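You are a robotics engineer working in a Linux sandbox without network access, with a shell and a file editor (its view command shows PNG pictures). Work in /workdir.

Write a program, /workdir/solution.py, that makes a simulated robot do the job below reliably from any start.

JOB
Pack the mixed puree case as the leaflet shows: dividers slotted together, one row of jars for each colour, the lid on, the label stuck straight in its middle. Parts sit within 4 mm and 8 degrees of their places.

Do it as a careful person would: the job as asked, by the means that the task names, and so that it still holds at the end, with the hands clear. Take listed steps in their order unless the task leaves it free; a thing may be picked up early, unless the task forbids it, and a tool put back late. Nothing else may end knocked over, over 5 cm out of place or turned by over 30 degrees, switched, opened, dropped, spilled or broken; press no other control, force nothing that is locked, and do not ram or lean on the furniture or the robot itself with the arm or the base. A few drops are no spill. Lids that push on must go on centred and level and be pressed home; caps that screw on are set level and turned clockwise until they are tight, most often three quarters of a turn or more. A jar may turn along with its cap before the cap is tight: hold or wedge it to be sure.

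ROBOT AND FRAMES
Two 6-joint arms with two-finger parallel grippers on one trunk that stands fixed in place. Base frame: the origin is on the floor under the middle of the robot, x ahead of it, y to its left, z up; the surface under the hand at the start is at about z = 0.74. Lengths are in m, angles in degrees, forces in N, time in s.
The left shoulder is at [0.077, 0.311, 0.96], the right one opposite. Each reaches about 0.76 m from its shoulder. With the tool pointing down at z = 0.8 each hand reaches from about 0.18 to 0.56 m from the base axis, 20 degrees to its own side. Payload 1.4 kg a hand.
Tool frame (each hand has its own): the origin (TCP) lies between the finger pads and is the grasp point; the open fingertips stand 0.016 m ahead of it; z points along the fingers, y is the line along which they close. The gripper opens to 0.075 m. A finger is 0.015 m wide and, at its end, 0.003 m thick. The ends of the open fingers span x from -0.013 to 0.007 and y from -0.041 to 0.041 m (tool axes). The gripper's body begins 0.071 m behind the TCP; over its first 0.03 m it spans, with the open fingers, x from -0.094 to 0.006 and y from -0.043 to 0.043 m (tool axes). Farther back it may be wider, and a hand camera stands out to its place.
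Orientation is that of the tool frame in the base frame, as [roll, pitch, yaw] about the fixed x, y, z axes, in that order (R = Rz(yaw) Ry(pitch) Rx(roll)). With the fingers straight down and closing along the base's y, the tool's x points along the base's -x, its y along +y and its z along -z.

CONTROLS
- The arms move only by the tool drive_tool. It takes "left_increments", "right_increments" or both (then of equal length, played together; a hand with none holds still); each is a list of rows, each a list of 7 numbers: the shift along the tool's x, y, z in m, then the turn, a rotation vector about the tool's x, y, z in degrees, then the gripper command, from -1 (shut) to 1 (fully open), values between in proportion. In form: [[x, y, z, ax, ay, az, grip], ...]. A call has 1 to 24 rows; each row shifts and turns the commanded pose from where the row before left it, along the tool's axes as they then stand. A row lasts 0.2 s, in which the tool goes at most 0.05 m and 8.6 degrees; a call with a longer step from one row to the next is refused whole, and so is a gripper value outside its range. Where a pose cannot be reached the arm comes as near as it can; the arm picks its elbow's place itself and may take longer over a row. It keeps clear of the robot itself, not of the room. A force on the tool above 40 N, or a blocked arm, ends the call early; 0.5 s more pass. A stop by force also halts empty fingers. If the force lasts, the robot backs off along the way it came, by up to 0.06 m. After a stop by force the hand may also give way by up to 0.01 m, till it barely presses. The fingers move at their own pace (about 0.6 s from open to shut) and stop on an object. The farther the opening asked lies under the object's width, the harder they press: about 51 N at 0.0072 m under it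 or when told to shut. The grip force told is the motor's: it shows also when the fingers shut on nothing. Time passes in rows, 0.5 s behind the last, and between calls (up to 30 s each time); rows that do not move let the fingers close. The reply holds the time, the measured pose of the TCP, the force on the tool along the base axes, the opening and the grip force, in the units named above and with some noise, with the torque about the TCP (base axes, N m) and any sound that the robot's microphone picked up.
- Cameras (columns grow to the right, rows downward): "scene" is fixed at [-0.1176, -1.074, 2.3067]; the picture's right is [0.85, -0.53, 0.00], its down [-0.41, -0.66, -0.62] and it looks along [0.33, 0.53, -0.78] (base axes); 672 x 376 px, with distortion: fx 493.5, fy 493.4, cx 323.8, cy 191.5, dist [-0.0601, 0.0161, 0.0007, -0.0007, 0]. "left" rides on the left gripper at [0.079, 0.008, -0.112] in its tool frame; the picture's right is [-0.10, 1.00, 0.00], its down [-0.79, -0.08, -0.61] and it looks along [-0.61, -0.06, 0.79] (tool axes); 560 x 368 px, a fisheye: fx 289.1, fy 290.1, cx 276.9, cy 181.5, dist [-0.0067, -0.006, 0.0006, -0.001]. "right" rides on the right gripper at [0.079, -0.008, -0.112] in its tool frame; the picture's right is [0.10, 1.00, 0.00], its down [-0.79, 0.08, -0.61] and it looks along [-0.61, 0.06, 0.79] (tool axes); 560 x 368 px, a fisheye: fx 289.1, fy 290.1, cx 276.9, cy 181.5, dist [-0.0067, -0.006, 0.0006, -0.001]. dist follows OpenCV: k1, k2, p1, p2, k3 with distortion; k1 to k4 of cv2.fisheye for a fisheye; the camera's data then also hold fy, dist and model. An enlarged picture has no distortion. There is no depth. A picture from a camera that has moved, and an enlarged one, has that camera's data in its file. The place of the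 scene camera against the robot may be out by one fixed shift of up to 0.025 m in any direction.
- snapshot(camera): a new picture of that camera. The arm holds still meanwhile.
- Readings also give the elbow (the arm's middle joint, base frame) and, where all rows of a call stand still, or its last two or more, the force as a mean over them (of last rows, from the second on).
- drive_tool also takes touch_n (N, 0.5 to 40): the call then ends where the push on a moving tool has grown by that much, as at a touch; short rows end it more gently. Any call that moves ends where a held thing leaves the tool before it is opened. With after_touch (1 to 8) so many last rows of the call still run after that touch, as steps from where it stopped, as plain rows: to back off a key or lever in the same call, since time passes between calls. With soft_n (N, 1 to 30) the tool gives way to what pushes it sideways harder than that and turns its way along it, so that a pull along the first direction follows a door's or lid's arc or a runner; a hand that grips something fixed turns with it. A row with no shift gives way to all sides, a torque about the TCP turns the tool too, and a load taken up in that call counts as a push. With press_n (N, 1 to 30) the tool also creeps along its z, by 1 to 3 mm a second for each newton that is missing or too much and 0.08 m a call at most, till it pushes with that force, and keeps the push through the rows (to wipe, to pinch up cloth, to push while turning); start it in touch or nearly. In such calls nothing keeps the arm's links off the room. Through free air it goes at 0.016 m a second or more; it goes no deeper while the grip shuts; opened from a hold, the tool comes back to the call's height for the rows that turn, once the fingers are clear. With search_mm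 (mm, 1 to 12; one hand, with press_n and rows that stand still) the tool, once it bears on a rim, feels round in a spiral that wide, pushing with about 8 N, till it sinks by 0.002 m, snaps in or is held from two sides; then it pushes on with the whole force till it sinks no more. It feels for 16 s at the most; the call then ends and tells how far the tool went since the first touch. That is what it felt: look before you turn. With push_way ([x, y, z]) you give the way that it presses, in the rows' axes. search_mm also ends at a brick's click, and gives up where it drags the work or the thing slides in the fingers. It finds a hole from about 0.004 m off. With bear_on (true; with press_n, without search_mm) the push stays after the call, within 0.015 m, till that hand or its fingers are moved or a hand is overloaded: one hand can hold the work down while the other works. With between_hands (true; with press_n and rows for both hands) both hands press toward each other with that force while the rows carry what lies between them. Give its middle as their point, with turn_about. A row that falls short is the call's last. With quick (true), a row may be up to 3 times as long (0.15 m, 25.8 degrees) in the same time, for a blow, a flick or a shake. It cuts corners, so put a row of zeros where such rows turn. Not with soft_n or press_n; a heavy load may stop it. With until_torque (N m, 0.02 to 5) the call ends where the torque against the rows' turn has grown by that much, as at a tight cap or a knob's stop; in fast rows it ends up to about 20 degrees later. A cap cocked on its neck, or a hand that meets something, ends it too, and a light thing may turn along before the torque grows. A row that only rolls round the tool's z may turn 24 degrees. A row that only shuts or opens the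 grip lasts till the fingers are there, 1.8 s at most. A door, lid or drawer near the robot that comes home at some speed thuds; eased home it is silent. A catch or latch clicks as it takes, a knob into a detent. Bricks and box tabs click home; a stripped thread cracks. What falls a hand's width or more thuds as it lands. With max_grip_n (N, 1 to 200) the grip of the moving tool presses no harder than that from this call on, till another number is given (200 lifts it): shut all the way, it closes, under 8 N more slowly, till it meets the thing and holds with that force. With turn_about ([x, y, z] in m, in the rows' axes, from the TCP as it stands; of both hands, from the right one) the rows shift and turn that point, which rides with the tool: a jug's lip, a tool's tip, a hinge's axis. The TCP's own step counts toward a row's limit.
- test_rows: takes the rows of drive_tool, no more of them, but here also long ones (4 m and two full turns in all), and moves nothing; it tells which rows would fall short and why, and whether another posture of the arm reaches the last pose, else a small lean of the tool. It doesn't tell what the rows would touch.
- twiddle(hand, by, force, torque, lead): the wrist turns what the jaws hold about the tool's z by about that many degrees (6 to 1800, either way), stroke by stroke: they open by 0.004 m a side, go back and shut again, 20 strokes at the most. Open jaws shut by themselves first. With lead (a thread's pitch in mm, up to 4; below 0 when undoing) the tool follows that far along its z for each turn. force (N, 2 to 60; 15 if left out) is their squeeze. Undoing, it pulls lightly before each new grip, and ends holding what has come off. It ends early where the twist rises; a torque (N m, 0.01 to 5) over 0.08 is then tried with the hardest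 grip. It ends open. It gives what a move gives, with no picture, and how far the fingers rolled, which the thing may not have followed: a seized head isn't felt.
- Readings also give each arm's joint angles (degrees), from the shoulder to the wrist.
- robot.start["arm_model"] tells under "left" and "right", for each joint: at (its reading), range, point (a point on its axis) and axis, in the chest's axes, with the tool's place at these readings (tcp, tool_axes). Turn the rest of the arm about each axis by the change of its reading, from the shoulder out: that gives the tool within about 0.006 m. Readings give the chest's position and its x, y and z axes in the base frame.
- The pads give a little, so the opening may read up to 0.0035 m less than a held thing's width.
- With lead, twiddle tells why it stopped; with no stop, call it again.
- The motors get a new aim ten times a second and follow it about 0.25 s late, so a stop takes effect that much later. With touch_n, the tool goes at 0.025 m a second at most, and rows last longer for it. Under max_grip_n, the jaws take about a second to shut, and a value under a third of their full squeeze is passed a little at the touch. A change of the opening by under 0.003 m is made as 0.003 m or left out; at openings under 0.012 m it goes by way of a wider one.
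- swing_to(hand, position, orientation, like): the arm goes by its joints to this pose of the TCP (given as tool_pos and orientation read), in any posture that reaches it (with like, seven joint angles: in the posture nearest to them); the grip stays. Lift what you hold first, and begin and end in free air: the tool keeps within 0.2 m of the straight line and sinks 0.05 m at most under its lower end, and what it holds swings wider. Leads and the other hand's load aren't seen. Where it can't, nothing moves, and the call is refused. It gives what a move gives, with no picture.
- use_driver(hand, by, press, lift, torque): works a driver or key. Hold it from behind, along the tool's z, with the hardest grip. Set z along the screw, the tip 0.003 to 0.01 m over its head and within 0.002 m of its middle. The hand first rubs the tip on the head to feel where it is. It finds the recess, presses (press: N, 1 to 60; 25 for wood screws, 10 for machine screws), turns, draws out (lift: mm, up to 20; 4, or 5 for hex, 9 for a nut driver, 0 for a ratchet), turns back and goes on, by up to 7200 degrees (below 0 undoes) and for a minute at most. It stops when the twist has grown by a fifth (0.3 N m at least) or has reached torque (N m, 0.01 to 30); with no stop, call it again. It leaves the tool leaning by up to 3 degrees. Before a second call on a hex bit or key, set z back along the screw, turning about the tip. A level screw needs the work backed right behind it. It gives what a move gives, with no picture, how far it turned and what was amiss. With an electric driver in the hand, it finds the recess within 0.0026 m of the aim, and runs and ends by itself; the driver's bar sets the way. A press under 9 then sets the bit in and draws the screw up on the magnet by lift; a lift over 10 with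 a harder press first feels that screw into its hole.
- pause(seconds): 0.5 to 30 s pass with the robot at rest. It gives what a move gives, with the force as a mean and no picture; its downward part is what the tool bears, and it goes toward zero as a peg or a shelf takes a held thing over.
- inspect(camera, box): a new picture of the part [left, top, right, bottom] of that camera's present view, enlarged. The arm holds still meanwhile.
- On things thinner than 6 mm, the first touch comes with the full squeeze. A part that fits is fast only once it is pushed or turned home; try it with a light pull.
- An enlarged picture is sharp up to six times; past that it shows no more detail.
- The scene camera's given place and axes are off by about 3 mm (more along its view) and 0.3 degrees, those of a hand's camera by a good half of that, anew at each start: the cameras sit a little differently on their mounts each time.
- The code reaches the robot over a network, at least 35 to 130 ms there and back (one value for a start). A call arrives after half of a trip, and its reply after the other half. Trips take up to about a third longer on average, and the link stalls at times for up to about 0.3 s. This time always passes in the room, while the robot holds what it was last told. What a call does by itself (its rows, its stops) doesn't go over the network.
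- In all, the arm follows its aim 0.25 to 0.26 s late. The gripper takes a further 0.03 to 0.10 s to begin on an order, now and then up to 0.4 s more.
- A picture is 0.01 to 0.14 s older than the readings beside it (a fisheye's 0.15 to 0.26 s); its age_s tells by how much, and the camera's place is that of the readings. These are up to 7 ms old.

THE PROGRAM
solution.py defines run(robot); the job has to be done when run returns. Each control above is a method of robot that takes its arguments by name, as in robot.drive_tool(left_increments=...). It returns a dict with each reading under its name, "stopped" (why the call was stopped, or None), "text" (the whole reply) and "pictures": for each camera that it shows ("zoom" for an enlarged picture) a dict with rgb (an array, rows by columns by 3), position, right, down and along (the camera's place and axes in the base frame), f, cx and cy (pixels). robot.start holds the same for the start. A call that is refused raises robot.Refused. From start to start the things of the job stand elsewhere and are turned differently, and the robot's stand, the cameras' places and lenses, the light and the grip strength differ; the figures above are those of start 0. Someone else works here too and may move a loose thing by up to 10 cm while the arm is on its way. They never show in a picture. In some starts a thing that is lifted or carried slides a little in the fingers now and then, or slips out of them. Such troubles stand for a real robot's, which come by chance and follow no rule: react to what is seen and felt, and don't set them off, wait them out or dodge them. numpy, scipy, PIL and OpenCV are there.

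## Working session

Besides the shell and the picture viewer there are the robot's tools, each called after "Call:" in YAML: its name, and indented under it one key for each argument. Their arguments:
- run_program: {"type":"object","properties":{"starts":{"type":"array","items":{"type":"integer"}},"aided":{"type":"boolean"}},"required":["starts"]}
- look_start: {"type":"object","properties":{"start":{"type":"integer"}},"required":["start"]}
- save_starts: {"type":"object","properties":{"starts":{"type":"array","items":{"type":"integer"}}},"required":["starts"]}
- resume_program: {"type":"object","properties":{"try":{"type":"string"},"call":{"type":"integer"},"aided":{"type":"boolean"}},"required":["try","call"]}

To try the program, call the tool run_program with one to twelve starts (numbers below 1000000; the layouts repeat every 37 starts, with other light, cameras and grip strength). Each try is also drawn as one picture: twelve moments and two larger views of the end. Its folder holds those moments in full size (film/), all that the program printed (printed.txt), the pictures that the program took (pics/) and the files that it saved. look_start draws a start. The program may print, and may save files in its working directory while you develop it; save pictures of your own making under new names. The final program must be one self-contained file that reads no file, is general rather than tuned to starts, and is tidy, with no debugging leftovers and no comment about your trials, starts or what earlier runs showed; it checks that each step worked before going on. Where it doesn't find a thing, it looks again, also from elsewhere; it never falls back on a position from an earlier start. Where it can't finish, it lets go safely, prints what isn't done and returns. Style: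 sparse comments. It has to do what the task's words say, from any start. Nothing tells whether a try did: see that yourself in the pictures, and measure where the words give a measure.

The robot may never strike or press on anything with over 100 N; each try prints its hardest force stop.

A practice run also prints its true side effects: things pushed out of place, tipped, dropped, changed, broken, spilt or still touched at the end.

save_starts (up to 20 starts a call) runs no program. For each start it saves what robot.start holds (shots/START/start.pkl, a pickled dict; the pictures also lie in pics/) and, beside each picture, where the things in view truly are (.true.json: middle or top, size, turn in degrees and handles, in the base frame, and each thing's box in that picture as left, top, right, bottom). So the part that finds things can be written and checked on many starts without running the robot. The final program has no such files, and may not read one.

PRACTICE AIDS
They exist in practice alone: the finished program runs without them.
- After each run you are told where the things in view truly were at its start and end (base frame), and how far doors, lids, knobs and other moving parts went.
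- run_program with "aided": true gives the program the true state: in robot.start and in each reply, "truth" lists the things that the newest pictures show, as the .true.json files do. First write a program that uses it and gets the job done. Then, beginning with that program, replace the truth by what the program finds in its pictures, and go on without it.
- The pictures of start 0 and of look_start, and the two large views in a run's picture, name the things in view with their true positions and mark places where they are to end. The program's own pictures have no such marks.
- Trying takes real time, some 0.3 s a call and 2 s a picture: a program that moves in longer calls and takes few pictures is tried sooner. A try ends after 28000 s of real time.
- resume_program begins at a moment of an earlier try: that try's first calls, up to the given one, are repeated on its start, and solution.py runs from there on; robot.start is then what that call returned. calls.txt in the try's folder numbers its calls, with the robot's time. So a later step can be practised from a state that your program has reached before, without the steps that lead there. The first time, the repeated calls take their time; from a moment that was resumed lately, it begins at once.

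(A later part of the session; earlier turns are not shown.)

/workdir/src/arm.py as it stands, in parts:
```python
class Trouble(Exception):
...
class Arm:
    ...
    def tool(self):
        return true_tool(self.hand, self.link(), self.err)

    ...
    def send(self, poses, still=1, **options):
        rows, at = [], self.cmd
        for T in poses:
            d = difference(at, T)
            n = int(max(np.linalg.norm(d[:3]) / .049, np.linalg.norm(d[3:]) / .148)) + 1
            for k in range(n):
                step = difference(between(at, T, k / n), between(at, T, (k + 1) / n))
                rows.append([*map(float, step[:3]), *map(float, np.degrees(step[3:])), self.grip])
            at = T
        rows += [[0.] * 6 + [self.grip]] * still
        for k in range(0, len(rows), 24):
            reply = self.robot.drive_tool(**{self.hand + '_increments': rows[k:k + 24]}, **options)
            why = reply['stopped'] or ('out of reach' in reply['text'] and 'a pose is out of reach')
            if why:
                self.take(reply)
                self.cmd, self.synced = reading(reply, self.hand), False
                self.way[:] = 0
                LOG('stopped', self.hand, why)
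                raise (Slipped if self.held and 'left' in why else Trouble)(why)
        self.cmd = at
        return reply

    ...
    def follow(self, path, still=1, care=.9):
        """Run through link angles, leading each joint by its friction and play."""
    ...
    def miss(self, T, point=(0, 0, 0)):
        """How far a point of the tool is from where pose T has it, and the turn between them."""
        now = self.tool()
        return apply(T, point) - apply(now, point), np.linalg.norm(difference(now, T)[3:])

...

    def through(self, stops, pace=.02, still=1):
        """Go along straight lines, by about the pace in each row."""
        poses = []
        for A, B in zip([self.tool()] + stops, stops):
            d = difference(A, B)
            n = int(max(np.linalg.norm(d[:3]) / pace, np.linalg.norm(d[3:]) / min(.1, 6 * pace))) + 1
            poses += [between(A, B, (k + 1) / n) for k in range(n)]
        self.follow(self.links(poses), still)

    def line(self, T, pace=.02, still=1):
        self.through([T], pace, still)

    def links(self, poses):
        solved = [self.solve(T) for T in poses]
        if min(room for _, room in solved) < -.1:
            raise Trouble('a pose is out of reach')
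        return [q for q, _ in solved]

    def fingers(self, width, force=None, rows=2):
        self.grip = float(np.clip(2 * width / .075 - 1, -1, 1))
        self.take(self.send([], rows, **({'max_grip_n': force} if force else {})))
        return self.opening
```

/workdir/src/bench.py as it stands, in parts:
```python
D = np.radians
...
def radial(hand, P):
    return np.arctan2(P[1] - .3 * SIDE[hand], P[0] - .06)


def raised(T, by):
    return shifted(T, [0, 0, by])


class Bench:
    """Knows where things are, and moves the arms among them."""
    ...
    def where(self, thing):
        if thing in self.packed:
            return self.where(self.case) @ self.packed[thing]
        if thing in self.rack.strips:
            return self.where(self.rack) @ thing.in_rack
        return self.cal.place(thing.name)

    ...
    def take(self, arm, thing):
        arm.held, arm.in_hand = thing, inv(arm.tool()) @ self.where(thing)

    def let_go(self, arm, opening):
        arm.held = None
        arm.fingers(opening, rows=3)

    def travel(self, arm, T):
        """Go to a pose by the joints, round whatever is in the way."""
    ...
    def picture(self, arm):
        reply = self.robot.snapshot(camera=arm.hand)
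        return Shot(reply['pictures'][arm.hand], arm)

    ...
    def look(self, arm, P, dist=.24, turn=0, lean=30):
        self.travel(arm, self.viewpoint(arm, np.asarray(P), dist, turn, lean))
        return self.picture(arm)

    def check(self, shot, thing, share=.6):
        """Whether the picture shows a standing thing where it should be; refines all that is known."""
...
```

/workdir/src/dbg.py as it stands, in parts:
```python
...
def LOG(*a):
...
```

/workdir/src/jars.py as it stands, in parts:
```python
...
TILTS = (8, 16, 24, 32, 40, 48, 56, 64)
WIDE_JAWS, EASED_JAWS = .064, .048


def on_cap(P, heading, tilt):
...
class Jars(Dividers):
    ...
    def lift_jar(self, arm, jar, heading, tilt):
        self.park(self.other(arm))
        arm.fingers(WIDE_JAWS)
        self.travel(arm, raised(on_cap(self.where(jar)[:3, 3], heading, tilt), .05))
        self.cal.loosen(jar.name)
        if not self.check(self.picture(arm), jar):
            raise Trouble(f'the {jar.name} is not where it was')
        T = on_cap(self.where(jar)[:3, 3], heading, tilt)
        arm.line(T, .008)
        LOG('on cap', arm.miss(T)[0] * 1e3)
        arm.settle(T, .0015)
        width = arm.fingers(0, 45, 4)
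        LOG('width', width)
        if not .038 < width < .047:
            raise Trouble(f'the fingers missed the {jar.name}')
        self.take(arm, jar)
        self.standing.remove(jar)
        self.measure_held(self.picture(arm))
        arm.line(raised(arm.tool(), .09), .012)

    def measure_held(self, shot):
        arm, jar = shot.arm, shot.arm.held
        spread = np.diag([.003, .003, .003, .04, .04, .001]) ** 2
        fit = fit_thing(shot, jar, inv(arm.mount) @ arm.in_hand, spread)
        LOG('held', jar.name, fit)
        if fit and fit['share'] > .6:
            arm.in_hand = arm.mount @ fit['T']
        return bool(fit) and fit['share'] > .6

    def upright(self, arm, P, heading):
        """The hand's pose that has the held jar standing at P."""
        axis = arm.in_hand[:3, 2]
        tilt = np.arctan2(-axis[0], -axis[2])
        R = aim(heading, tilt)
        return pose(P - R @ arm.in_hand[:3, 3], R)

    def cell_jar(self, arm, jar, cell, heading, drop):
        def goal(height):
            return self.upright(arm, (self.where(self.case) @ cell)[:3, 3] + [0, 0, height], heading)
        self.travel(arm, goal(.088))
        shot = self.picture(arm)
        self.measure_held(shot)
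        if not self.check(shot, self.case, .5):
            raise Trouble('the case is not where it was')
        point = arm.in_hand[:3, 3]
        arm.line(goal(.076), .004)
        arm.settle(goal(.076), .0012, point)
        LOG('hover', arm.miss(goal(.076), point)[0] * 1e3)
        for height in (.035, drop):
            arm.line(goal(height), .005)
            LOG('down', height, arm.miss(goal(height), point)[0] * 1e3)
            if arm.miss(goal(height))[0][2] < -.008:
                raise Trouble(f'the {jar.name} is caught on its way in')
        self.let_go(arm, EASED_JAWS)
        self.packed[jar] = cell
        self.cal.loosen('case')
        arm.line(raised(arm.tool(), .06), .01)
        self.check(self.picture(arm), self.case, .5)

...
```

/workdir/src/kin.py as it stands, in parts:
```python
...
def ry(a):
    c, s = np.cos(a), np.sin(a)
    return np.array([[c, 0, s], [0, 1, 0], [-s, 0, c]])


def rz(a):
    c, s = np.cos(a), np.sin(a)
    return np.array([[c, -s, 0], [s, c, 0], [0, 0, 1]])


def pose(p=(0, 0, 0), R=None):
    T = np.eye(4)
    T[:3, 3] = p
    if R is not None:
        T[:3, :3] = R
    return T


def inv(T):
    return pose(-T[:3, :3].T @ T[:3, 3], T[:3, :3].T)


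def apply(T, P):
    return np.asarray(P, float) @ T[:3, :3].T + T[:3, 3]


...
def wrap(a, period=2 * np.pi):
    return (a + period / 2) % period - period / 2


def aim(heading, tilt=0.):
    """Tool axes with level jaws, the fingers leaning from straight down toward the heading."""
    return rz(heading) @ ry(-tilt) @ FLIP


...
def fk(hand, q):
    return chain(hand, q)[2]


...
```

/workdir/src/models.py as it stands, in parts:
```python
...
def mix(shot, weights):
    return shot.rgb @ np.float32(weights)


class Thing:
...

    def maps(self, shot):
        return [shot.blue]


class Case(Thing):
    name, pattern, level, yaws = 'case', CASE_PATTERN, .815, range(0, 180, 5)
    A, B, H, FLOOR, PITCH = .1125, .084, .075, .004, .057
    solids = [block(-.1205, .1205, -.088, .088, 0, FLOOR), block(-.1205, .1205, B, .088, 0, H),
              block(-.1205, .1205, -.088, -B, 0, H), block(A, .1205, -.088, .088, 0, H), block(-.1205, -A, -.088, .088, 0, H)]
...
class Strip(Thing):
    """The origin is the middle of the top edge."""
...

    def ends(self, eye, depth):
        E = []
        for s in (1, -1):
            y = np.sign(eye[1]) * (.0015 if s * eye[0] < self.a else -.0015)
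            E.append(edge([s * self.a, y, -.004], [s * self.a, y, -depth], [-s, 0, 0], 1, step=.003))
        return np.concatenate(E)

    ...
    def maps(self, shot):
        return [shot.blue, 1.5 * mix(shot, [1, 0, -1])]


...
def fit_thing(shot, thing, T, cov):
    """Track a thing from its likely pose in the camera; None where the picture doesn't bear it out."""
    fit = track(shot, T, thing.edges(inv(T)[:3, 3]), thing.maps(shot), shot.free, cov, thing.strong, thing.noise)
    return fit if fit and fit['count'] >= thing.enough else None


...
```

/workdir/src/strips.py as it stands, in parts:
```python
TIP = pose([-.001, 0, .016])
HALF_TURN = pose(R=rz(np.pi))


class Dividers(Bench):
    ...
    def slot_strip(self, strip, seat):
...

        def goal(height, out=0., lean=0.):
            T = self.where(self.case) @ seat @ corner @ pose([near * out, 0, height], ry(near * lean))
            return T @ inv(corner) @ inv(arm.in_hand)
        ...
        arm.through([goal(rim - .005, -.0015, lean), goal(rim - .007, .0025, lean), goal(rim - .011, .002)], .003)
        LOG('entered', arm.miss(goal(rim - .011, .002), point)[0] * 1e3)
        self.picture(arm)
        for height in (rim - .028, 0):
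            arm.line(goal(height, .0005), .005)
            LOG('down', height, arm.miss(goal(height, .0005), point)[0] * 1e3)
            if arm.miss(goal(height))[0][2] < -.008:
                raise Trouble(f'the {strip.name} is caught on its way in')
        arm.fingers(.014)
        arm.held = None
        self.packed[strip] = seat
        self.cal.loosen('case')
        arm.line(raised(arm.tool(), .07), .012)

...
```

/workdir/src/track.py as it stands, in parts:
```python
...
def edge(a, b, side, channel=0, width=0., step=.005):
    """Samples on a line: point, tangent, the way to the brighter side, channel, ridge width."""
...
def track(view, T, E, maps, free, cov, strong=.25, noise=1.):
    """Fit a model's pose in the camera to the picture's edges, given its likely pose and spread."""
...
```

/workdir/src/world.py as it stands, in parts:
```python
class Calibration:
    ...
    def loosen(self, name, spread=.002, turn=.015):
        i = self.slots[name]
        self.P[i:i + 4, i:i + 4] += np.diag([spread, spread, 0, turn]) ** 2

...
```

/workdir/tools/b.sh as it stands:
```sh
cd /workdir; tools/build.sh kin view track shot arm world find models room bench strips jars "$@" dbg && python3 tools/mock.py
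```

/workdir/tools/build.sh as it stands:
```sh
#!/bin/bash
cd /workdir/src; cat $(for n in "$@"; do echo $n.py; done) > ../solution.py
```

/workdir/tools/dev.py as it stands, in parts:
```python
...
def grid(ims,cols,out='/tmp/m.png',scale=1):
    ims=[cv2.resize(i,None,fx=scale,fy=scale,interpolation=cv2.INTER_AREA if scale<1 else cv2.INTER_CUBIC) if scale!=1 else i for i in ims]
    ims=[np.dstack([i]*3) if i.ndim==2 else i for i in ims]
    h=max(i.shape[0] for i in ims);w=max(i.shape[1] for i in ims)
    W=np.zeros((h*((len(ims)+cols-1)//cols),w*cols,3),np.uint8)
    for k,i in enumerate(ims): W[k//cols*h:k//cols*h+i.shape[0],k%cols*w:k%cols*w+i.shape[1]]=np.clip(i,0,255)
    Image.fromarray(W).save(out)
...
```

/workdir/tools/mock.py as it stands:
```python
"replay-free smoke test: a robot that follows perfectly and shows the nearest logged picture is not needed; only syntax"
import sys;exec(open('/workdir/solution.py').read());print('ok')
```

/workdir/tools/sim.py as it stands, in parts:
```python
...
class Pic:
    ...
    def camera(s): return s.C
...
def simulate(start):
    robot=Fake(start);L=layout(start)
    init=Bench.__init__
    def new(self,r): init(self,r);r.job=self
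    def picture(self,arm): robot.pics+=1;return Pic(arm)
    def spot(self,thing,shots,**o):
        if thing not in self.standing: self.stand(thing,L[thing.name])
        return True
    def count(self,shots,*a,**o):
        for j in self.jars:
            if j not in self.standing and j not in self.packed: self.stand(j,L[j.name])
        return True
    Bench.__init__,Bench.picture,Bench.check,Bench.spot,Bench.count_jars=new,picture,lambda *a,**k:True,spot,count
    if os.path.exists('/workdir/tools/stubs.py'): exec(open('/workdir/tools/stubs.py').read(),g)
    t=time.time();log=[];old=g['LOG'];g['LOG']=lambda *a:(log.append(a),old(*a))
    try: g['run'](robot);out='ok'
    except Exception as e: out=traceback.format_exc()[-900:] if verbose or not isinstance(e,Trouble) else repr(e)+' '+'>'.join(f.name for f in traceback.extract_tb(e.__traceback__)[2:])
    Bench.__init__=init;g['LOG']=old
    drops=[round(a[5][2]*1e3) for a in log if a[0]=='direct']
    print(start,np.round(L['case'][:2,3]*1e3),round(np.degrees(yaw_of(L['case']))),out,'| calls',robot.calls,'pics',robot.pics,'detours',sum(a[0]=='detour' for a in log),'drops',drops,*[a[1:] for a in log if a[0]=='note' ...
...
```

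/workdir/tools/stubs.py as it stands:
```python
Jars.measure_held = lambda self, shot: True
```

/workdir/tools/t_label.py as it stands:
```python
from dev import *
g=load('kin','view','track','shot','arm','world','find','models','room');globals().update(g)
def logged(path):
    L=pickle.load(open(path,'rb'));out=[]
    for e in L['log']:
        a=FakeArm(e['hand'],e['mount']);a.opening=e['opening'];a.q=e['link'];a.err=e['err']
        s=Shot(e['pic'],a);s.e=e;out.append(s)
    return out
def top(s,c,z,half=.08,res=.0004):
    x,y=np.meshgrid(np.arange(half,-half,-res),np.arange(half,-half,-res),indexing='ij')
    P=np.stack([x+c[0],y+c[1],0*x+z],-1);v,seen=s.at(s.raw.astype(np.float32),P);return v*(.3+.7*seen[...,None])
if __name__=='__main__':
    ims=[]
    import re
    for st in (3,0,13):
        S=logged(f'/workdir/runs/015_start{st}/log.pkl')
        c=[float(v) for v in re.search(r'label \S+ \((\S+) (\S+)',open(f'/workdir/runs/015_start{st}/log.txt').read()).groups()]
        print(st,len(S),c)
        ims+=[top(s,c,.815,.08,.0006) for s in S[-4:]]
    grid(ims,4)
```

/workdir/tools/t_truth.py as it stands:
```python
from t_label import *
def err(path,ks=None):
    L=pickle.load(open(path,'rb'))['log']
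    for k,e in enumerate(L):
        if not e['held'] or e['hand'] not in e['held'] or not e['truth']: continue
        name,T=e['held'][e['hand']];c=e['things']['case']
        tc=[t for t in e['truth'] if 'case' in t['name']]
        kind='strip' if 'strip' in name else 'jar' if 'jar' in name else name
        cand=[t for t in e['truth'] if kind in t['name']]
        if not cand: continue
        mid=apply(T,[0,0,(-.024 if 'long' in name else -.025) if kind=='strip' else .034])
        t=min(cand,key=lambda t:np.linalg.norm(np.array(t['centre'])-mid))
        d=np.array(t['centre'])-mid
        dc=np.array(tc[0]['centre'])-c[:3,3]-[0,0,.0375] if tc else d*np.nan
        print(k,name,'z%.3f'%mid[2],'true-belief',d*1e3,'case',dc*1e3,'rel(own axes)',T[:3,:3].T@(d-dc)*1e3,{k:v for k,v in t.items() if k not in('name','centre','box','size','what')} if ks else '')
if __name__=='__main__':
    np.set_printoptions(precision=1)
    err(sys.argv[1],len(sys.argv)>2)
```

```bash
cd /workdir && ls runs | tail -8 && ls runs/026_start0 && sed -n '/hover/,$p' runs/026_start0/log.txt | cut -c1-170 | head -70; python3 tools/t_truth.py runs/026_start0/log.pkl
```

```text
021_start0
022_start0
023_start0
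024_start0
025_start0
025_start14
026_start0
026_start16
calls.txt
film
film.png
log.pkl
log.txt
pics
printed.txt
solution.py
#22 hover [ 0.  -0.2 -0.8]
#22 entered [ 2.5  0.5 -4.1]
#23 down 0.043 [2.5 2.5 2.4]
#23 down 0 [ 0.7 -1.  -3. ]
#24 check right case n91/91 odd0.9 d[-0.6  1.6  0.4] [-0.   0.   0.1]
#25 check right rack n121/146 odd1.4 d[ 0.9  0.2 -0.1] [-0.   0.  -0.2]
#26 check right rack n141/143 odd1.2 d[-0.7  0.6 -0.1] [ 0.  -0.1  0. ]
#28 check right case n85/85 odd0.7 d[-0.1  0.5 -0.4] [ 0.   0.  -0.1]
#28 hover [ 1.   0.3 -0.7]
#28 entered [ 0.2  0.2 -1.6]
#29 down 0.043 [ 0.3  0.6 -0.2]
#29 down 0 [ 0.   0.4 -1.7]
#30 check right case n93/93 odd1.0 d[-2.6  0.2 -0.3] [ 0.   0.1 -0.3]
#31 check right rack n107/115 odd0.9 d[0.4 0.4 0.3] [ 0.   0.  -0.1]
#32 check right rack n92/92 odd0.6 d[0.2 0.4 0. ] [-0. -0. -0.]
#34 check right case n98/98 odd1.7 d[-0.3  1.5 -0.5] [0.2 0.  0.1]
#34 hover [0.9 0.6 1. ]
#34 entered [1.1 1.3 0.4]
#35 down 0.043 [4.9 1.8 4.4]
#35 down 0 [-0.7 -0.2 -0.9]
#36 check right case n93/93 odd0.9 d[ 0.7  2.1 -0.3] [ 0.   0.  -0.4]
#37 check right rack n75/86 odd1.8 d[-0.1  1.3  0.7] [ 0.1  0.  -0.1]
#38 check right rack n58/58 odd1.6 d[0.  0.7 0.5] [ 0.1 -0.  -0.1]
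#40 check right case n89/89 odd1.4 d[-1.   0.6 -0.6] [ 0.1  0.1 -0.1]
#40 hover [2.  1.1 2.9]
#40 entered [ 0.2  0.2 -0. ]
#41 down 0.043 [1.5 0.9 2. ]
#41 down 0 [ 1.2  0.2 -1.2]
#42 check right case n92/92 odd0.5 d[ 0.1  1.5 -0.1] [0.  0.  0.1]
#43 check right rack n46/47 odd1.7 d[0.2 1.2 0.7] [ 0.1 -0.  -0.1]
#44 check right rack n39/39 odd0.4 d[0.  0.3 0. ] [ 0. -0.  0.]
#46 check right case n81/81 odd1.5 d[-0.9 -0.3  0.8] [-0.1  0.1 -0.2]
#46 hover [0.1 0.3 0.1]
#46 entered [ 1.4  1.2 -0.6]
#47 down 0.043 [3.4 2.5 5.8]
#47 down 0 [  2.6   2.9 -21.5]
#47 Traceback (most recent call last):
  File "solution.py", line 1457, in run
    try: _run(robot)
         ~~~~^^^^^^^
  File "solution.py", line 1421, in run
    job.pack_strip(strip)
    ~~~~~~~~~~~~~~^^^^^^^
  File "solution.py", line 1246, in pack_strip
    self.slot_strip(strip, self.fetch_strip(strip))
    ~~~~~~~~~~~~~~~^^^^^^^^^^^^^^^^^^^^^^^^^^^^^^^^
  File "solution.py", line 1238, in slot_strip
    raise Trouble(f'the {strip.name} is caught on its way in')
<run_path>.Trouble: the short strip 3 is caught on its way in

20 long strip 1 z0.772 true-belief [-2.3  0.5 -0.4] case [-2.2 -0.6 -0.5] rel(own axes) [-1.1 -0.2  0.1] 
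21 long strip 1 z0.866 true-belief [-1.2 -2.1 -1. ] case [-2.2 -0.6 -0.5] rel(own axes) [-1.5 -1.  -0.4] 
22 long strip 1 z0.833 true-belief [-1.9 -0.7 -0.7] case [-4.  -1.7 -0.5] rel(own axes) [ 0.9 -2.1 -0.2] 
26 long strip 2 z0.772 true-belief [-2.1  0.6  0.1] case [-1.5 -1.3 -0.5] rel(own axes) [-1.8 -0.7  0.6] 
27 long strip 2 z0.865 true-belief [-0.8 -1.3 -0.1] case [-1.5 -1.3 -0.5] rel(own axes) [ 0.  -0.6  0.4] 
28 long strip 2 z0.830 true-belief [-2.5 -0.4 -0.1] case [-2.3 -1.2 -0.5] rel(own axes) [0.9 0.2 0.4] 
32 short strip 1 z0.773 true-belief [-1.4  1.3 -0.5] case [-3.1 -0.  -0.5] rel(own axes) [-1.4  1.6  0. ] 
33 short strip 1 z0.863 true-belief [-2.7  0.3 -0. ] case [-3.1 -0.  -0.5] rel(own axes) [0.4 0.3 0.5] 
34 short strip 1 z0.829 true-belief [-3.4  0.8  0.8] case [-4.6 -1.  -0.5] rel(own axes) [1.2 1.7 1.3] 
38 short strip 2 z0.773 true-belief [-1.3  0.4 -0.3] case [-2.4 -0.6 -0.5] rel(own axes) [-1.   1.   0.2] 
39 short strip 2 z0.862 true-belief [-1.2  0.6  0.7] case [-2.4 -0.6 -0.5] rel(own axes) [1.3 1.2 1.1] 
40 short strip 2 z0.829 true-belief [-1.9  0.9 -0.2] case [-2.2 -0.3 -0.5] rel(own axes) [0.3 1.2 0.3] 
44 short strip 3 z0.773 true-belief [-1.8  0.2 -0.4] case [-1.6 -0.4 -0.5] rel(own axes) [-0.6 -0.3  0.1] 
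45 short strip 3 z0.865 true-belief [-2.9  0.1 -1.2] case [-1.6 -0.4 -0.5] rel(own axes) [-1.4  0.5 -0.6] 
46 short strip 3 z0.831 true-belief [-3.9  1.  -0.8] case [-4.6 -0.1 -0.5] rel(own axes) [ 0.7  1.1 -0.3] 
```

```bash
cd /workdir && tail -12 runs/026_start0/calls.txt | cut -c1-260; wc -l runs/026_start0/calls.txt; ls runs/026_start0/pics | tail -5; cat tools/t_label.py; cat tools/mont.py
```

```text
164 311.3 s drive_tool
165 311.4 s snapshot
166 313.9 s drive_tool
167 319.5 s drive_tool
168 320.7 s drive_tool
169 320.9 s snapshot
170 322.8 s drive_tool
171 323.9 s drive_tool
172 326.8 s drive_tool
173 326.9 s snapshot
174 328.8 s drive_tool
175 331.3 s drive_tool
175 runs/026_start0/calls.txt
196_right.png
201_right.json
201_right.png
205_right.json
205_right.png
from dev import *
g=load('kin','view','track','shot','arm','world','find','models','room');globals().update(g)
def logged(path):
    L=pickle.load(open(path,'rb'));out=[]
    for e in L['log']:
        a=FakeArm(e['hand'],e['mount']);a.opening=e['opening'];a.q=e['link'];a.err=e['err']
        s=Shot(e['pic'],a);s.e=e;out.append(s)
    return out
def top(s,c,z,half=.08,res=.0004):
    x,y=np.meshgrid(np.arange(half,-half,-res),np.arange(half,-half,-res),indexing='ij')
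    P=np.stack([x+c[0],y+c[1],0*x+z],-1);v,seen=s.at(s.raw.astype(np.float32),P);return v*(.3+.7*seen[...,None])
if __name__=='__main__':
    ims=[]
    import re
    for st in (3,0,13):
        S=logged(f'/workdir/runs/015_start{st}/log.pkl')
        c=[float(v) for v in re.search(r'label \S+ \((\S+) (\S+)',open(f'/workdir/runs/015_start{st}/log.txt').read()).groups()]
        print(st,len(S),c)
        ims+=[top(s,c,.815,.08,.0006) for s in S[-4:]]
    grid(ims,4)
import sys
from PIL import Image, ImageDraw
def mont(files,cols,out='/tmp/m.png',scale=1.0):
    ims=[Image.open(f).convert('RGB') for f in files]
    ims=[i.resize((int(i.width*scale),int(i.height*scale)),Image.LANCZOS) for i in ims]
    w=max(i.width for i in ims);h=max(i.height for i in ims)
    rows=(len(ims)+cols-1)//cols
    W=Image.new('RGB',(w*cols,h*rows))
    d=ImageDraw.Draw(W)
    for k,im in enumerate(ims):
        W.paste(im,((k%cols)*w,(k//cols)*h))
        d.text(((k%cols)*w+3,(k//cols)*h+3),files[k].split('/')[-1],fill=(255,255,0))
    W.save(out)
if __name__=='__main__':
    mont(sys.argv[3:],int(sys.argv[1]),scale=float(sys.argv[2]))
```

```bash
cd /workdir/tools && cat > /tmp/v.py <<'E'
import sys;sys.path.insert(0,'/workdir/tools')
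from t_label import *
S=logged('/workdir/runs/026_start0/log.pkl')
grid([S[k].raw for k in (41,45,46,44)],2)
E
python3 /tmp/v.py
```

```text
(no output)
```

View /tmp/m.png

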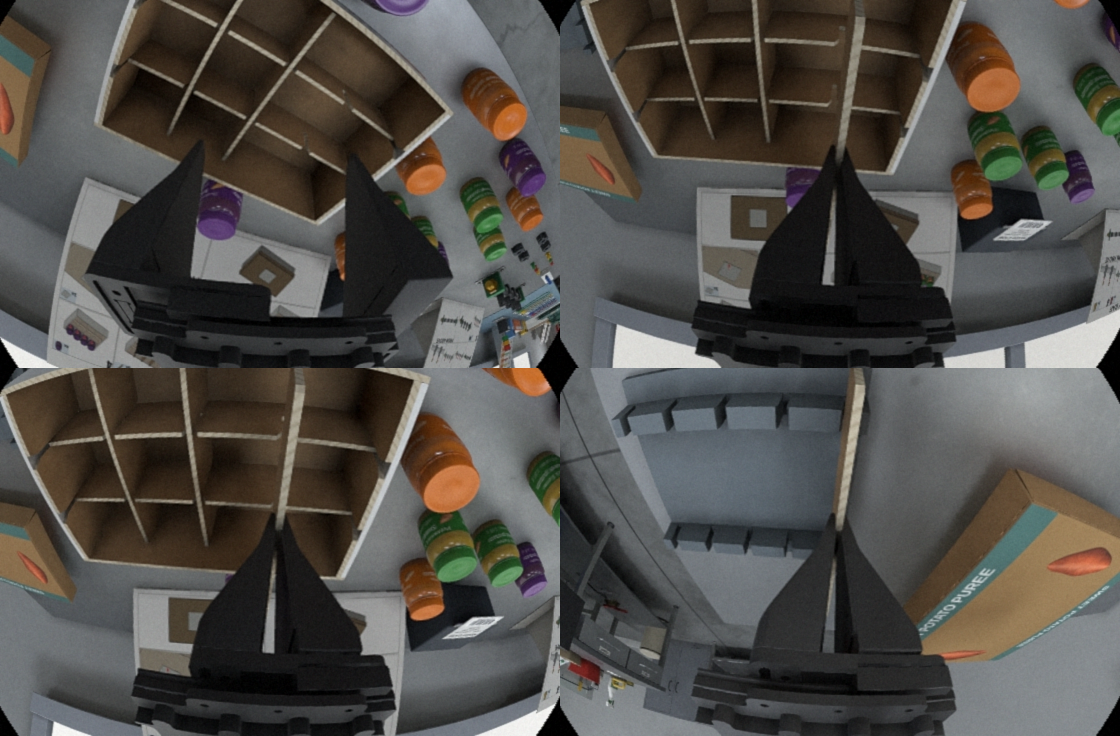

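```bash
cd /workdir/tools && cat > t_held.py <<'E'
from t_label import *
np.set_printoptions(precision=1)
def tpose(t,z0): return pose(np.array(t['centre'])+[0,0,z0],rz(np.radians(t['yaw'])))
for path in sys.argv[1:]:
  S=logged(path)
  for k,s in enumerate(S):
    e=s.e
    if not e['held'] or 'strip' not in e['held'].get(e['hand'],[''])[0]: continue
    name,T=e['held'][e['hand']]
    if np.linalg.norm(T[:2,3]-e['things']['case'][:2,3])>.1: continue
    st=Strip({'long strip 1':0,'long strip 2':1}.get(name,2))
    H=e['in_hand'].copy();raw=H.copy()
    n=np.array([0,np.sign(H[1,1]),0]);x=H[:3,0]*[1,0,1];x/=np.linalg.norm(x);H=pose(H[:3,3]*[1,0,1],np.c_[x,n,np.cross(x,n)])
    fit=track(s,inv(s.mount)@H,st.top(),[s.blue],s.free,np.diag([.0003,.002,.0003,.001,.001,.005])**2)
    C=inv(s.camera())@e['things']['case']
    cf=fit_thing(s,Case(),C,np.diag([.003,.003,.001,.005,.005,.02])**2)
    tc=[t for t in e['truth'] if 'case' in t['name']][0]
    ts=min([t for t in e['truth'] if 'strip' in t['name']],key=lambda t:np.linalg.norm(np.array(t['centre'])-T[:3,3]))
    TC=tpose(tc,-.0375)
    if (TC[:3,0]@e['things']['case'][:3,0])<0: TC=TC@pose(R=rz(np.pi))
    true=apply(inv(TC),ts['centre']);ty=np.radians(ts['yaw'])-np.arctan2(TC[1,0],TC[0,0])
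    def show(Hc):
        M=inv(cf['T'])@Hc;d=M[:3,:3].T@(true-apply(M,[0,0,-st.h/2]))*1e3
        return '%s yaw%.1f'%(d,np.degrees(wrap(ty-np.arctan2(M[1,0],M[0,0]),np.pi)))
    print(k,name,'n',fit['count'],fit['seen'].sum(),'y',(s.mount@fit['T'])[1,3].round(4),'raw',show(inv(s.mount)@raw),'centred',show(inv(s.mount)@H),'fit',show(fit['T']))
E
python3 t_held.py ../runs/026_start0/log.pkl ../runs/026_start16/log.pkl ../runs/025_start*/log.pkl
```

```text
21 long strip 1 n 8 8 y -0.0002 raw [-0.4  0.3 -1. ] yaw0.4 centred [-0.4  0.4 -1. ] yaw0.3 fit [-0.4  0.6 -1. ] yaw0.3
22 long strip 1 n 7 8 y -0.0002 raw [-0.  -0.1 -0.7] yaw0.4 centred [-0.  -0.1 -0.7] yaw0.2 fit [-0.   0.1 -0.7] yaw0.3
27 long strip 2 n 8 8 y -0.0002 raw [-0.1 -0.2  0. ] yaw-0.2 centred [-0.1 -0.2  0. ] yaw-0.1 fit [-0.1  0.   0. ] yaw-0.1
28 long strip 2 n 7 8 y -0.0002 raw [ 0.5 -0.   0.4] yaw-0.1 centred [ 0.5 -0.   0.4] yaw-0.1 fit [0.5 0.1 0.4] yaw-0.0
33 short strip 1 n 9 9 y -0.0001 raw [-0.6  0.1  0.1] yaw0.1 centred [-0.6 -0.8  0.1] yaw0.0 fit [-0.6 -0.7  0.1] yaw0.0
34 short strip 1 n 9 9 y -0.0001 raw [-0.6  0.8  0.9] yaw0.5 centred [-0.6 -0.2  0.9] yaw0.3 fit [-0.6 -0.   0.9] yaw0.4
39 short strip 2 n 9 9 y -0.0002 raw [0.8 0.4 0.5] yaw0.6 centred [ 0.8 -0.2  0.5] yaw0.5 fit [0.8 0.  0.5] yaw0.5
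40 short strip 2 n 9 9 y -0.0002 raw [-0.4  0.5 -0.1] yaw0.6 centred [-0.4 -0.2 -0.1] yaw0.5 fit [-0.4  0.  -0.1] yaw0.6
45 short strip 3 n 9 9 y -0.0002 raw [-1.6 -0.3  0.2] yaw0.2 centred [-1.6 -0.3  0.2] yaw0.3 fit [-1.6 -0.1  0.2] yaw0.3
46 short strip 3 n 9 9 y -0.0002 raw [-1.2  0.6 -0.4] yaw-0.3 centred [-1.3  0.6 -0.4] yaw-0.2 fit [-1.3  0.8 -0.4] yaw-0.2
21 long strip 1 n 8 8 y -0.0024 raw [ 1.4 -1.8  0.6] yaw-0.2 centred [ 1.4 -2.   0.6] yaw-0.0 fit [1.4 0.4 0.6] yaw-0.0
22 long strip 1 n 8 8 y -0.0024 raw [ 0.7 -3.4 -0.1] yaw-0.1 centred [ 0.7 -3.5 -0.1] yaw0.1 fit [ 0.7 -1.1 -0.1] yaw0.1
```

```bash
cd /workdir
python3 - <<'E'
import re
p='/workdir/src/arm.py';s=open(p).read()
s=s.replace("""                raise (Slipped if self.held and 'left' in why else Trouble)(why)
""","""                raise Trouble(why)
""")
s=s.replace("""    def through(self, stops, pace=.02, still=1):""","""    def sink(self, goal, start, end, point, step=.003):
        \"\"\"Go down along goal(height) in small, corrected steps; gives the height where the hand stays.\"\"\"
        idle = waits = 0
        d = self.miss(goal(start), point)[0]
        now = start - d[2]
        while idle < 3 and now > end + .001:
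            aside = np.hypot(*d[:2]) > .0013 and waits < 2
            waits = waits + 1 if aside else 0
            height = now - .0005 if aside else max(now - step, end - .0005)
            self.follow(self.links([goal(height)]), care=.75)
            d = self.miss(goal(height), point)[0]
            idle = 0 if height - d[2] < now - .0008 else idle + (not aside)
            now = height - d[2]
            LOG('sink', '%.1f' % (now * 1e3), d * 1e3)
        return now

    def through(self, stops, pace=.02, still=1):""")
open(p,'w').write(s)

p='/workdir/src/models.py';s=open(p).read()
s=s.replace("""    def ends(self, eye, depth):""","""    def held(self, shot, T):
        \"\"\"The strip's pose in the hand: flat between the pads, its side measured on its top edge.\"\"\"
        across = np.array([0, np.sign(T[1, 1]), 0])
        along = T[:3, 0] * [1, 0, 1] / np.hypot(T[0, 0], T[2, 0])
        T = inv(shot.mount) @ pose(T[:3, 3] * [1, 0, 1], np.c_[along, across, np.cross(along, across)])
        fit = track(shot, T, self.top(), [shot.blue], shot.free, np.diag([.3, 2, .3, 1, 1, 5]) ** 2 * 1e-6)
        LOG('held', self.name, fit)
        return shot.mount @ fit['T'] if fit and fit['share'] > .6 else None

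    def ends(self, eye, depth):""")
s=s.replace("""    def maps(self, shot):
        return [mix(shot, weights) for weights in self.MIX[self.colour]]
""","""    def maps(self, shot):
        return [mix(shot, weights) for weights in self.MIX[self.colour]]

    def held(self, shot, T):
        fit = fit_thing(shot, self, inv(shot.mount) @ T, np.diag([3, 3, 3, 40, 40, 1]) ** 2 * 1e-6)
        LOG('held', self.name, fit)
        return shot.mount @ fit['T'] if fit and fit['share'] > .6 else None
""")
open(p,'w').write(s)

p='/workdir/src/bench.py';s=open(p).read()
s=s.replace("""    def let_go(self, arm, opening):""","""    def measure_held(self, shot):
        T = shot.arm.held.held(shot, shot.arm.in_hand)
        if T is not None:
            shot.arm.in_hand = T
        return T is not None

    def line_up(self, arm):
        \"\"\"Measure the held thing and the case in one picture.\"\"\"
        shot = self.picture(arm)
        self.measure_held(shot)
        self.cal.loosen('case')
        if not self.check(shot, self.case, .5):
            raise Trouble('the case is not where it was')

    def feel_down(self, arm, goal, start, end, point, offsets, step=.003):
        \"\"\"Lower goal(height, offset); where it catches, try the other offsets. Gives the one that went in.\"\"\"
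        for offset in offsets:
            arm.line(goal(start, offset), .004)
            now = arm.sink(lambda height: goal(height, offset), start, end, point, step)
            if now < end + .003:
                return offset
            LOG('note', 'caught', arm.held.name, now, offset)
            start = now + .005
            arm.line(goal(start, offset), .003)
        raise Trouble(f'the {arm.held.name} is caught on its way')

    def let_go(self, arm, opening):""")
open(p,'w').write(s)

p='/workdir/src/strips.py';s=open(p).read()
a=s.index("        def goal(height, out=0., lean=0.):");b=s.index("        arm.fingers(.014)")
s=s[:a]+"""        def goal(height, side=0., out=.0005, lean=0.):
            T = self.where(self.case) @ seat @ corner @ pose([near * out, side, height], ry(near * lean))
            return T @ inv(corner) @ inv(arm.in_hand)

        def dipped(height, side=0., out=-.0015):
            return goal(height, side, out, .014 / (2 * strip.a))
        self.travel(arm, dipped(rim + .016))
        self.line_up(arm)
        point = apply(arm.in_hand, corner[:3, 3])
        side = self.feel_down(arm, dipped, rim + .008, rim - .005, point, SIDEWAYS)
        arm.through([dipped(rim - .007, side, .0025), goal(rim - .011, side, .002)], .003)
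        LOG('entered', arm.miss(goal(rim - .011, side, .002), point)[0] * 1e3)
        self.picture(arm)
        self.feel_down(arm, goal, rim - .012, 0, arm.in_hand[:3, 3], SIDEWAYS, .004)
"""+s[b:]
s=s.replace("HALF_TURN = pose(R=rz(np.pi))\n","HALF_TURN = pose(R=rz(np.pi))\nSIDEWAYS = (0, .0025, -.0025, .005, -.005)\n")
s=s.replace("        self.picture(arm)\n        arm.line(raised(arm.tool(), .075), .012)","        self.measure_held(self.picture(arm))\n        arm.line(raised(arm.tool(), .075), .012)")
open(p,'w').write(s)

p='/workdir/src/jars.py';s=open(p).read()
a=s.index("    def measure_held(self, shot):");b=s.index("    def upright(")
s=s[:a]+s[b:]
a=s.index("        def goal(height):\n            return self.upright");b=s.index("        self.let_go(arm, EASED_JAWS)")
s=s[:a]+"""        def goal(height, offset=(0, 0)):
            return self.upright(arm, apply(self.where(self.case) @ cell, [*offset, height]), heading)
        self.travel(arm, goal(.088))
        self.line_up(arm)
        self.feel_down(arm, goal, .079, drop, arm.in_hand[:3, 3], AROUND, .004)
"""+s[b:]
s=s.replace("WIDE_JAWS, EASED_JAWS = .064, .048\n","WIDE_JAWS, EASED_JAWS = .064, .048\nAROUND = [(0, 0), (.002, 0), (-.002, 0), (0, .002), (0, -.002)]\n")
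open(p,'w').write(s)
open('/workdir/tools/stubs.py','w').write("Bench.measure_held = lambda self, shot: True\n")
E
tools/b.sh x3 && python3 tools/sim.py 0
```

```text
ok
0 [484. -66.] -89 ok | calls 560 pics 97 detours 0 drops [0, 0, 0, 3, 0, 0, 0, 0, 0, 0, 6, 6] 34s
```

Call:
run_program:
  starts: [0,16]
  aided: true

```text
start 0: the program ran to its end; ended at 450 s after 294 calls; force stops 0; side effects: none; picture: runs/027_start0/film.png
truly, at the start (base frame, m): puree case middle [0.484, -0.066, 0.777], turned -89.0 degrees; long divider strip middle [0.332, -0.307, 0.772], turned -94.0 degrees; long divider strip middle [0.362, -0.308, 0.772], turned -94.0 degrees; short divider strip middle [0.391, -0.31, 0.773], turned -94.0 degrees; short divider strip middle [0.421, -0.312, 0.773], turned -94.0 degrees; short divider strip middle [0.451, -0.314, 0.773], turned -94.0 degrees; puree jar middle [0.385, 0.372, 0.774], turned 77.0 degrees; puree jar middle [0.639, 0.192, 0.774], turned -55.0 degrees; puree jar middle [0.348, 0.119, 0.774], turned -125.0 degrees; puree jar middle [0.454, 0.104, 0.774], turned -73.0 degrees; puree jar middle [0.472, 0.402, 0.774], turned -42.0 degrees; puree jar middle [0.552, 0.262, 0.774], turned 167.0 degrees; puree jar middle [0.44, 0.272, 0.774], turned 44.0 degrees; puree jar middle [0.544, 0.172, 0.774], turned -94.0 degrees; puree jar middle [0.581, 0.363, 0.774], turned 158.0 degrees; puree jar middle [0.357, 0.259, 0.774], turned 7.0 degrees
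truly, at the end (base frame, m): puree case middle [0.475, -0.064, 0.777], turned -90.0 degrees; long divider strip middle [0.504, -0.063, 0.77], turned 91.0 degrees; long divider strip middle [0.447, -0.063, 0.77], turned 91.0 degrees; short divider strip middle [0.476, -0.12, 0.769], turned 1.0 degrees; short divider strip middle [0.476, -0.063, 0.769], turned 0.0 degrees; short divider strip middle [0.475, -0.006, 0.769], turned 0.0 degrees; puree jar middle [0.385, 0.372, 0.774], turned 77.0 degrees; puree jar middle [0.639, 0.192, 0.774], turned -55.0 degrees; puree jar middle [0.348, 0.119, 0.774], turned -125.0 degrees; puree jar middle [0.454, 0.104, 0.774], turned -73.0 degrees; puree jar middle [0.472, 0.402, 0.774], turned -42.0 degrees; puree jar middle [0.552, 0.262, 0.774], turned 167.0 degrees; puree jar middle [0.44, 0.272, 0.774], turned 44.0 degrees; puree jar middle [0.544, 0.172, 0.774], turned -94.0 degrees; puree jar middle [0.581, 0.363, 0.774], turned 158.0 degrees; puree jar middle [0.357, 0.259, 0.774], turned 7.0 degrees
<run_path>.Trouble: the purple jar 2 is not where it was

start 16: the program ran to its end; ended at 521 s after 361 calls; force stops 0; side effects: none; picture: runs/027_start16/film.png
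truly, at the start (base frame, m): puree case middle [0.499, -0.128, 0.777], turned -86.0 degrees; long divider strip middle [0.339, -0.388, 0.772], turned -92.0 degrees; long divider strip middle [0.369, -0.389, 0.772], turned -92.0 degrees; short divider strip middle [0.399, -0.39, 0.773], turned -92.0 degrees; short divider strip middle [0.429, -0.391, 0.773], turned -92.0 degrees; short divider strip middle [0.459, -0.392, 0.773], turned -92.0 degrees; puree jar middle [0.552, 0.279, 0.774], turned -173.0 degrees; puree jar middle [0.65, 0.036, 0.774], turned 43.0 degrees; puree jar middle [0.35, 0.153, 0.774], turned 67.0 degrees; puree jar middle [0.35, -0.061, 0.774], turned 29.0 degrees; puree jar middle [0.452, 0.412, 0.774], turned -61.0 degrees; puree jar middle [0.556, 0.149, 0.774], turned 161.0 degrees; puree jar middle [0.391, 0.254, 0.774], turned 145.0 degrees; puree jar middle [0.659, -0.096, 0.774], turned 154.0 degrees; puree jar middle [0.58, 0.418, 0.774], turned 10.0 degrees; puree jar middle [0.432, 0.1, 0.774], turned -78.0 degrees
truly, at the end (base frame, m): puree case middle [0.498, -0.127, 0.777], turned -87.0 degrees; long divider strip middle [0.526, -0.126, 0.77], turned 93.0 degrees; long divider strip middle [0.469, -0.128, 0.77], turned 94.0 degrees; short divider strip middle [0.501, -0.184, 0.769], turned 3.0 degrees; short divider strip middle [0.498, -0.127, 0.769], turned 1.0 degrees; short divider strip middle [0.494, -0.07, 0.769], turned 3.0 degrees; puree jar middle [0.552, 0.279, 0.774], turned -173.0 degrees; puree jar middle [0.65, 0.036, 0.774], turned 43.0 degrees; puree jar middle [0.35, 0.153, 0.774], turned 67.0 degrees; puree jar middle [0.35, -0.061, 0.774], turned 29.0 degrees; puree jar middle [0.452, 0.412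, 0.774], turned -61.0 degrees; puree jar middle [0.556, 0.149, 0.774], turned 161.0 degrees; puree jar middle [0.391, 0.254, 0.774], turned 145.0 degrees; puree jar middle [0.659, -0.096, 0.774], turned 154.0 degrees; puree jar middle [0.554, -0.098, 0.778], turned -42.0 degrees; puree jar middle [0.556, -0.152, 0.778], turned -110.0 degrees
<run_path>.Trouble: the purple jar 2 is not where it was
```

```bash
cd /workdir && for s in 0 16; do echo == $s; grep -v -e ' sink ' -e 'check.*rack' -e '  File' -e '^  ' runs/027_start$s/log.txt | sed -n '/held/,$p' | cut -c1-150; done; grep sink runs/027_start16/log.txt | sed -n '60,100p' | tr '\n' ' '
```

```text
== 0
#21 held long strip 1 n8/8 odd0.2 d[-0.  -0.2 -0. ] [ 0.   0.  -0.1]
#22 held long strip 1 n8/8 odd0.1 d[-0.  -0.2 -0. ] [ 0.  0. -0.]
#22 check right case n91/91 odd0.6 d[ 0.8  1.  -0.3] [ 0.  -0.   0.2]
#22 entered [-0.   0.1 -3.2]
#23 note caught long strip 1 0.003044 0
#24 check right case n90/90 odd2.0 d[0.4 1.2 1.4] [-0.2 -0.  -0.4]
#27 held long strip 2 n8/8 odd0.2 d[-0.  -0.2 -0. ] [ 0.  0. -0.]
#28 held long strip 2 n8/8 odd0.2 d[-0.  -0.2 -0. ] [ 0.   0.  -0.1]
#28 check right case n87/87 odd1.5 d[ 1.2  1.9 -1. ] [0.1 0.1 0.3]
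#28 entered [-0.2 -0.1 -1.6]
#30 check right case n93/93 odd0.8 d[-0.7  0.4 -0.5] [ 0.   0.1 -0.3]
#33 held short strip 1 n9/9 odd0.1 d[-0.  -0.2 -0. ] [ 0.  0. -0.]
#34 held short strip 1 n9/9 odd0.2 d[-0.  -0.2 -0. ] [ 0.  0. -0.]
#34 check right case n97/97 odd0.6 d[-0.2  0.5 -0.2] [0.1 0.  0.1]
#34 entered [-3.8 -1.7 -6.1]
#35 note caught short strip 1 0.02301 0
#35 note caught short strip 1 0.02404 0.0025
#35 note caught short strip 1 0.01839 -0.0025
#36 check right case n92/92 odd1.5 d[ 3.6  1.3 -0.5] [ 0.1  0.  -0.6]
#39 held short strip 2 n9/9 odd0.2 d[-0.  -0.1 -0. ] [ 0.  0. -0.]
#40 held short strip 2 n9/9 odd0.2 d[-0.  -0.2 -0. ] [ 0.   0.  -0.1]
#40 check right case n89/89 odd1.1 d[-1.1  0.2 -0.7] [ 0.1  0.1 -0.3]
#40 entered [-0.5 -0.2 -0.5]
#42 check right case n93/93 odd1.4 d[-0.9  2.9 -0.6] [0.1 0.  0.2]
#45 held short strip 3 n9/9 odd0.2 d[-0.  -0.2 -0. ] [ 0.  0. -0.]
#46 held short strip 3 n9/9 odd0.2 d[-0.  -0.1 -0. ] [ 0.  0. -0.]
#46 check right case n80/80 odd1.7 d[-1.4 -0.9  1.2] [-0.1  0.  -0.3]
#46 entered [-0.5 -0.7 -2.6]
#48 check right case n93/93 odd1.5 d[-0.8  0.6  1.1] [-0.1 -0.1  0.2]
#48 direct purple jar 2 right 16 (np.float64(0.4887873956012036), np.float64(0.35447452932591755), 0) (np.float64(0.7392282633905075), np.float64(0.41
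#49 check right purple jar 2 n43/101 odd0.8 d[-2.3  0.2 -0.1] [0.  0.  0.2]
#49 Traceback (most recent call last):
<run_path>.Trouble: the purple jar 2 is not where it was

== 16
#21 held long strip 1 n8/8 odd1.3 d[ 0.  -2.5 -0. ] [ 0.  -0.   0.1]
#22 held long strip 1 n8/8 odd1.2 d[-0.  -2.4 -0. ] [ 0. -0.  0.]
#22 check right case n91/91 odd1.3 d[ 2.6  0.1 -0.8] [-0.  -0.1  0. ]
#22 entered [-1.3 -0.3 -2.3]
#24 check right case n90/90 odd1.0 d[-1.8 -0.4  0.5] [-0.1  0.1 -0.1]
#27 held long strip 2 n8/8 odd1.2 d[ 0.  -2.4 -0. ] [ 0. -0.  0.]
#28 held long strip 2 n8/8 odd1.2 d[-0.  -2.4 -0. ] [ 0. -0.  0.]
#28 check right case n86/86 odd1.3 d[ 3.5  0.9 -0.3] [ 0.  -0.1  0.1]
#28 entered [-0.7 -0.4 -1.2]
#30 check right case n90/90 odd1.1 d[-2.1 -0.1 -0.5] [ 0.   0.1 -0.2]
#33 held short strip 1 n9/9 odd1.2 d[-0.  -2.4 -0. ] [ 0.  0. -0.]
#34 held short strip 1 n9/9 odd1.2 d[-0.  -2.4 -0. ] [ 0.  0. -0.]
#34 check right case n97/97 odd1.0 d[0.8 0.8 0.5] [ 0.  -0.   0.3]
#34 entered [-0.8 -0.3 -0.6]
#36 check right case n90/90 odd1.1 d[ 0.5  0.2 -0.7] [ 0.1  0.  -0.5]
#39 held short strip 2 n9/9 odd1.2 d[-0.  -2.4 -0. ] [ 0.  0. -0.]
#40 held short strip 2 n9/9 odd1.2 d[-0.  -2.5 -0. ] [ 0.  0. -0.]
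#40 check right case n87/87 odd0.8 d[-1.   0.8  0.5] [-0.  0. -0.]
#40 entered [-0.7  0.6 -1.6]
#42 check right case n89/89 odd1.5 d[ 0.2  1.7 -1. ] [ 0.1  0.  -0. ]
#45 held short strip 3 n9/9 odd1.2 d[ 0.  -2.5 -0. ] [ 0. -0.  0.]
#46 held short strip 3 n9/9 odd1.2 d[-0.  -2.4 -0. ] [ 0.  0. -0.]
#46 check right case n80/80 odd0.9 d[-1.6 -0.5  0.5] [-0.1  0.  -0.1]
#46 entered [-1.2 -0.3 -2.2]
#48 check right case n90/90 odd1.1 d[-0.1  0.1  0.8] [-0.1 -0.   0.2]
#48 direct purple jar 1 right 24 (np.float64(0.3589086922328831), np.float64(0.8248549702572893), 0) (np.float64(1.2211485876801293), np.float64(0.292
#49 check right purple jar 1 n85/98 odd1.2 d[1.3 0.4 0.8] [ 0.1 -0.  -3.9]
#49 on cap [-2.8 -2.4 -3.5]
#49 width 0.0442
#50 held purple jar 1 n63/72 odd1.3 d[ 1.5 -3.5 -0.5] [-0.3  0.1 -0. ]
#51 held purple jar 1 n42/71 odd0.4 d[-0.3 -0.8  0.5] [-0.2 -0.1  0. ]
#51 check right case n62/75 odd1.7 d[-0.2 -0.5  1.2] [-0.1 -0.1  0.2]
#52 check right case n73/73 odd1.0 d[-1.5  0.7  0.6] [0.  0.  0.1]
#52 direct purple jar 4 left 40 (np.float64(0.9572833947955572), np.float64(0.22455697294931018), 0) (np.float64(1.570917902775047), np.float64(-0.682
#53 check left purple jar 4 n73/74 odd1.1 d[-2.8 -2.1 -0.3] [-0.   0.1 -3.4]
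#53 on cap [ 1.  -0.9  0.2]
#53 width 0.0442
#54 held purple jar 4 n50/69 odd0.4 d[-1.2  0.  -0.4] [-0.1  0.1  0. ]
#55 held purple jar 4 n26/71 odd0.5 d[-0.2  0.1 -0.7] [-0.3  1.  -0. ]
#55 check left case n77/99 odd1.7 d[ 0.2 -2.5  1.6] [-0.1  0.2  0.1]
#56 check left case n92/92 odd1.5 d[ 1.5 -0.2 -0.7] [ 0.2 -0.1 -0.9]
#56 direct purple jar 2 right 40 (np.float64(1.0617432994539613), np.float64(0.6240663999501901), 0) (np.float64(2.2973781594767955), np.float64(-0.69
#57 Traceback (most recent call last):
<run_path>.Trouble: the purple jar 2 is not where it was

#34 sink 72.8 [ 3.9  1.2 -0.5] #34 sink 73.1 [-2.4 -0.4 -0.8] #34 sink 72.6 [-4.1 -0.9  0. ] #34 sink 68.8 [0.3 0.4 0.8] #34 sink 66.9 [-0.7  0.1 -1.1] #35 sink 55.6 [-0.6 -0.3 -0.1] #35 sink 52.8 [-0.5 -0.2 -1.2] #35 sink 49.1 [ 0.  -0.  -0.3] #35 sink 42.3 [0.4 0.5 2.8] #35 sink 40.4 [-0.5  0.  -2.1] #35 sink 36.6 [ 0.1 -0.1 -0.2] #35 sink 32.7 [-0.1 -0.1 -0.1] #35 sink 26.2 [0.7 0.2 2.5] #35 sink 24.7 [-0.6 -0.3 -2.5] #35 sink 19.4 [ 0.2 -0.3  1.3] #35 sink 17.0 [-0.4 -0.5 -1.6] #35 sink 14.3 [-1.1 -0.7 -1.3] #35 sink 12.6 [-1.3 -0.7 -2.3] #35 sink 10.8 [ 0.2 -0.6  1.3] #35 sink 8.3 [-0.3 -0.4 -1.5] #35 sink 3.7 [ 0.7 -0.1  0.6] #35 sink 0.6 [ 0.3 -0.2 -0.9] #40 sink 75.6 [0.7 0.3 0.5] #40 sink 73.2 [-0.5  0.2 -0.6] #40 sink 65.8 [2.2 1.1 4.3] #41 sink 57.2 [-1.3  0.5 -1.4] #41 sink 55.5 [-0.1  0.6  1.2] #41 sink 52.4 [ 0.6 -0.4 -0.9] #41 sink 48.0 [ 0.1 -0.2  0.4] #41 sink 46.1 [-1.4 -0.9 -2.1] #41 sink 41.8 [1.  1.1 3.8] #41 sink 43.8 [-1.2  0.1 -2.5] #41 sink 43.1 [-1.6 -0.4 -3.4] #41 sink 41.1 [0.7 0.5 1.5] #41 sink 38.1 [ 0.6  0.1 -1. ] #41 sink 33.4 [ 0.1 -0.3  0.6] #41 sink 27.7 [0.9 0.3 1.7] #41 sink 24.9 [-0.5 -0.2 -1.2] #41 sink 21.6 [-0.  -0.1 -0.7] #41 sink 18.6 [-0.6 -0.6 -1. ] #41 sink 14.4 [-0.1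 -0.3  0.2] 
```

```bash
cd /workdir && cat > src/x4.py <<'E'


def run(robot):
    import pickle
    job = Bench(robot)
    arm = job.right
    data = []
    for P, tilt in (([.48, -.12, .88], .35), ([.40, -.3, .88], .1)):
        job.travel(arm, pose(P, aim(radial('right', P), tilt)))
        q0 = arm.q.copy()
        seq = []
        x = 0
        for step, n in ((.15, 16), (-.15, 30), (.3, 16), (-.3, 16), (.07, 50), (-.6, 7), (.6, 7)):
            for _ in range(n):
                x += step
                seq.append(x)
        for x in seq:
            qc = q0 + D(x) * np.array([.5, -1, 1, 1, 1, 1])
            r = arm.send([fk('right', qc)], 1)
            arm.take(r)
            data.append((qc - q0, arm.q - q0, r['clock'], r['right_joint angles'], r['right_tool_pos'], r['right_orientation']))
    pickle.dump(data, open('data.pkl', 'wb'))
E
tools/b.sh x4
```

```text
ok
```

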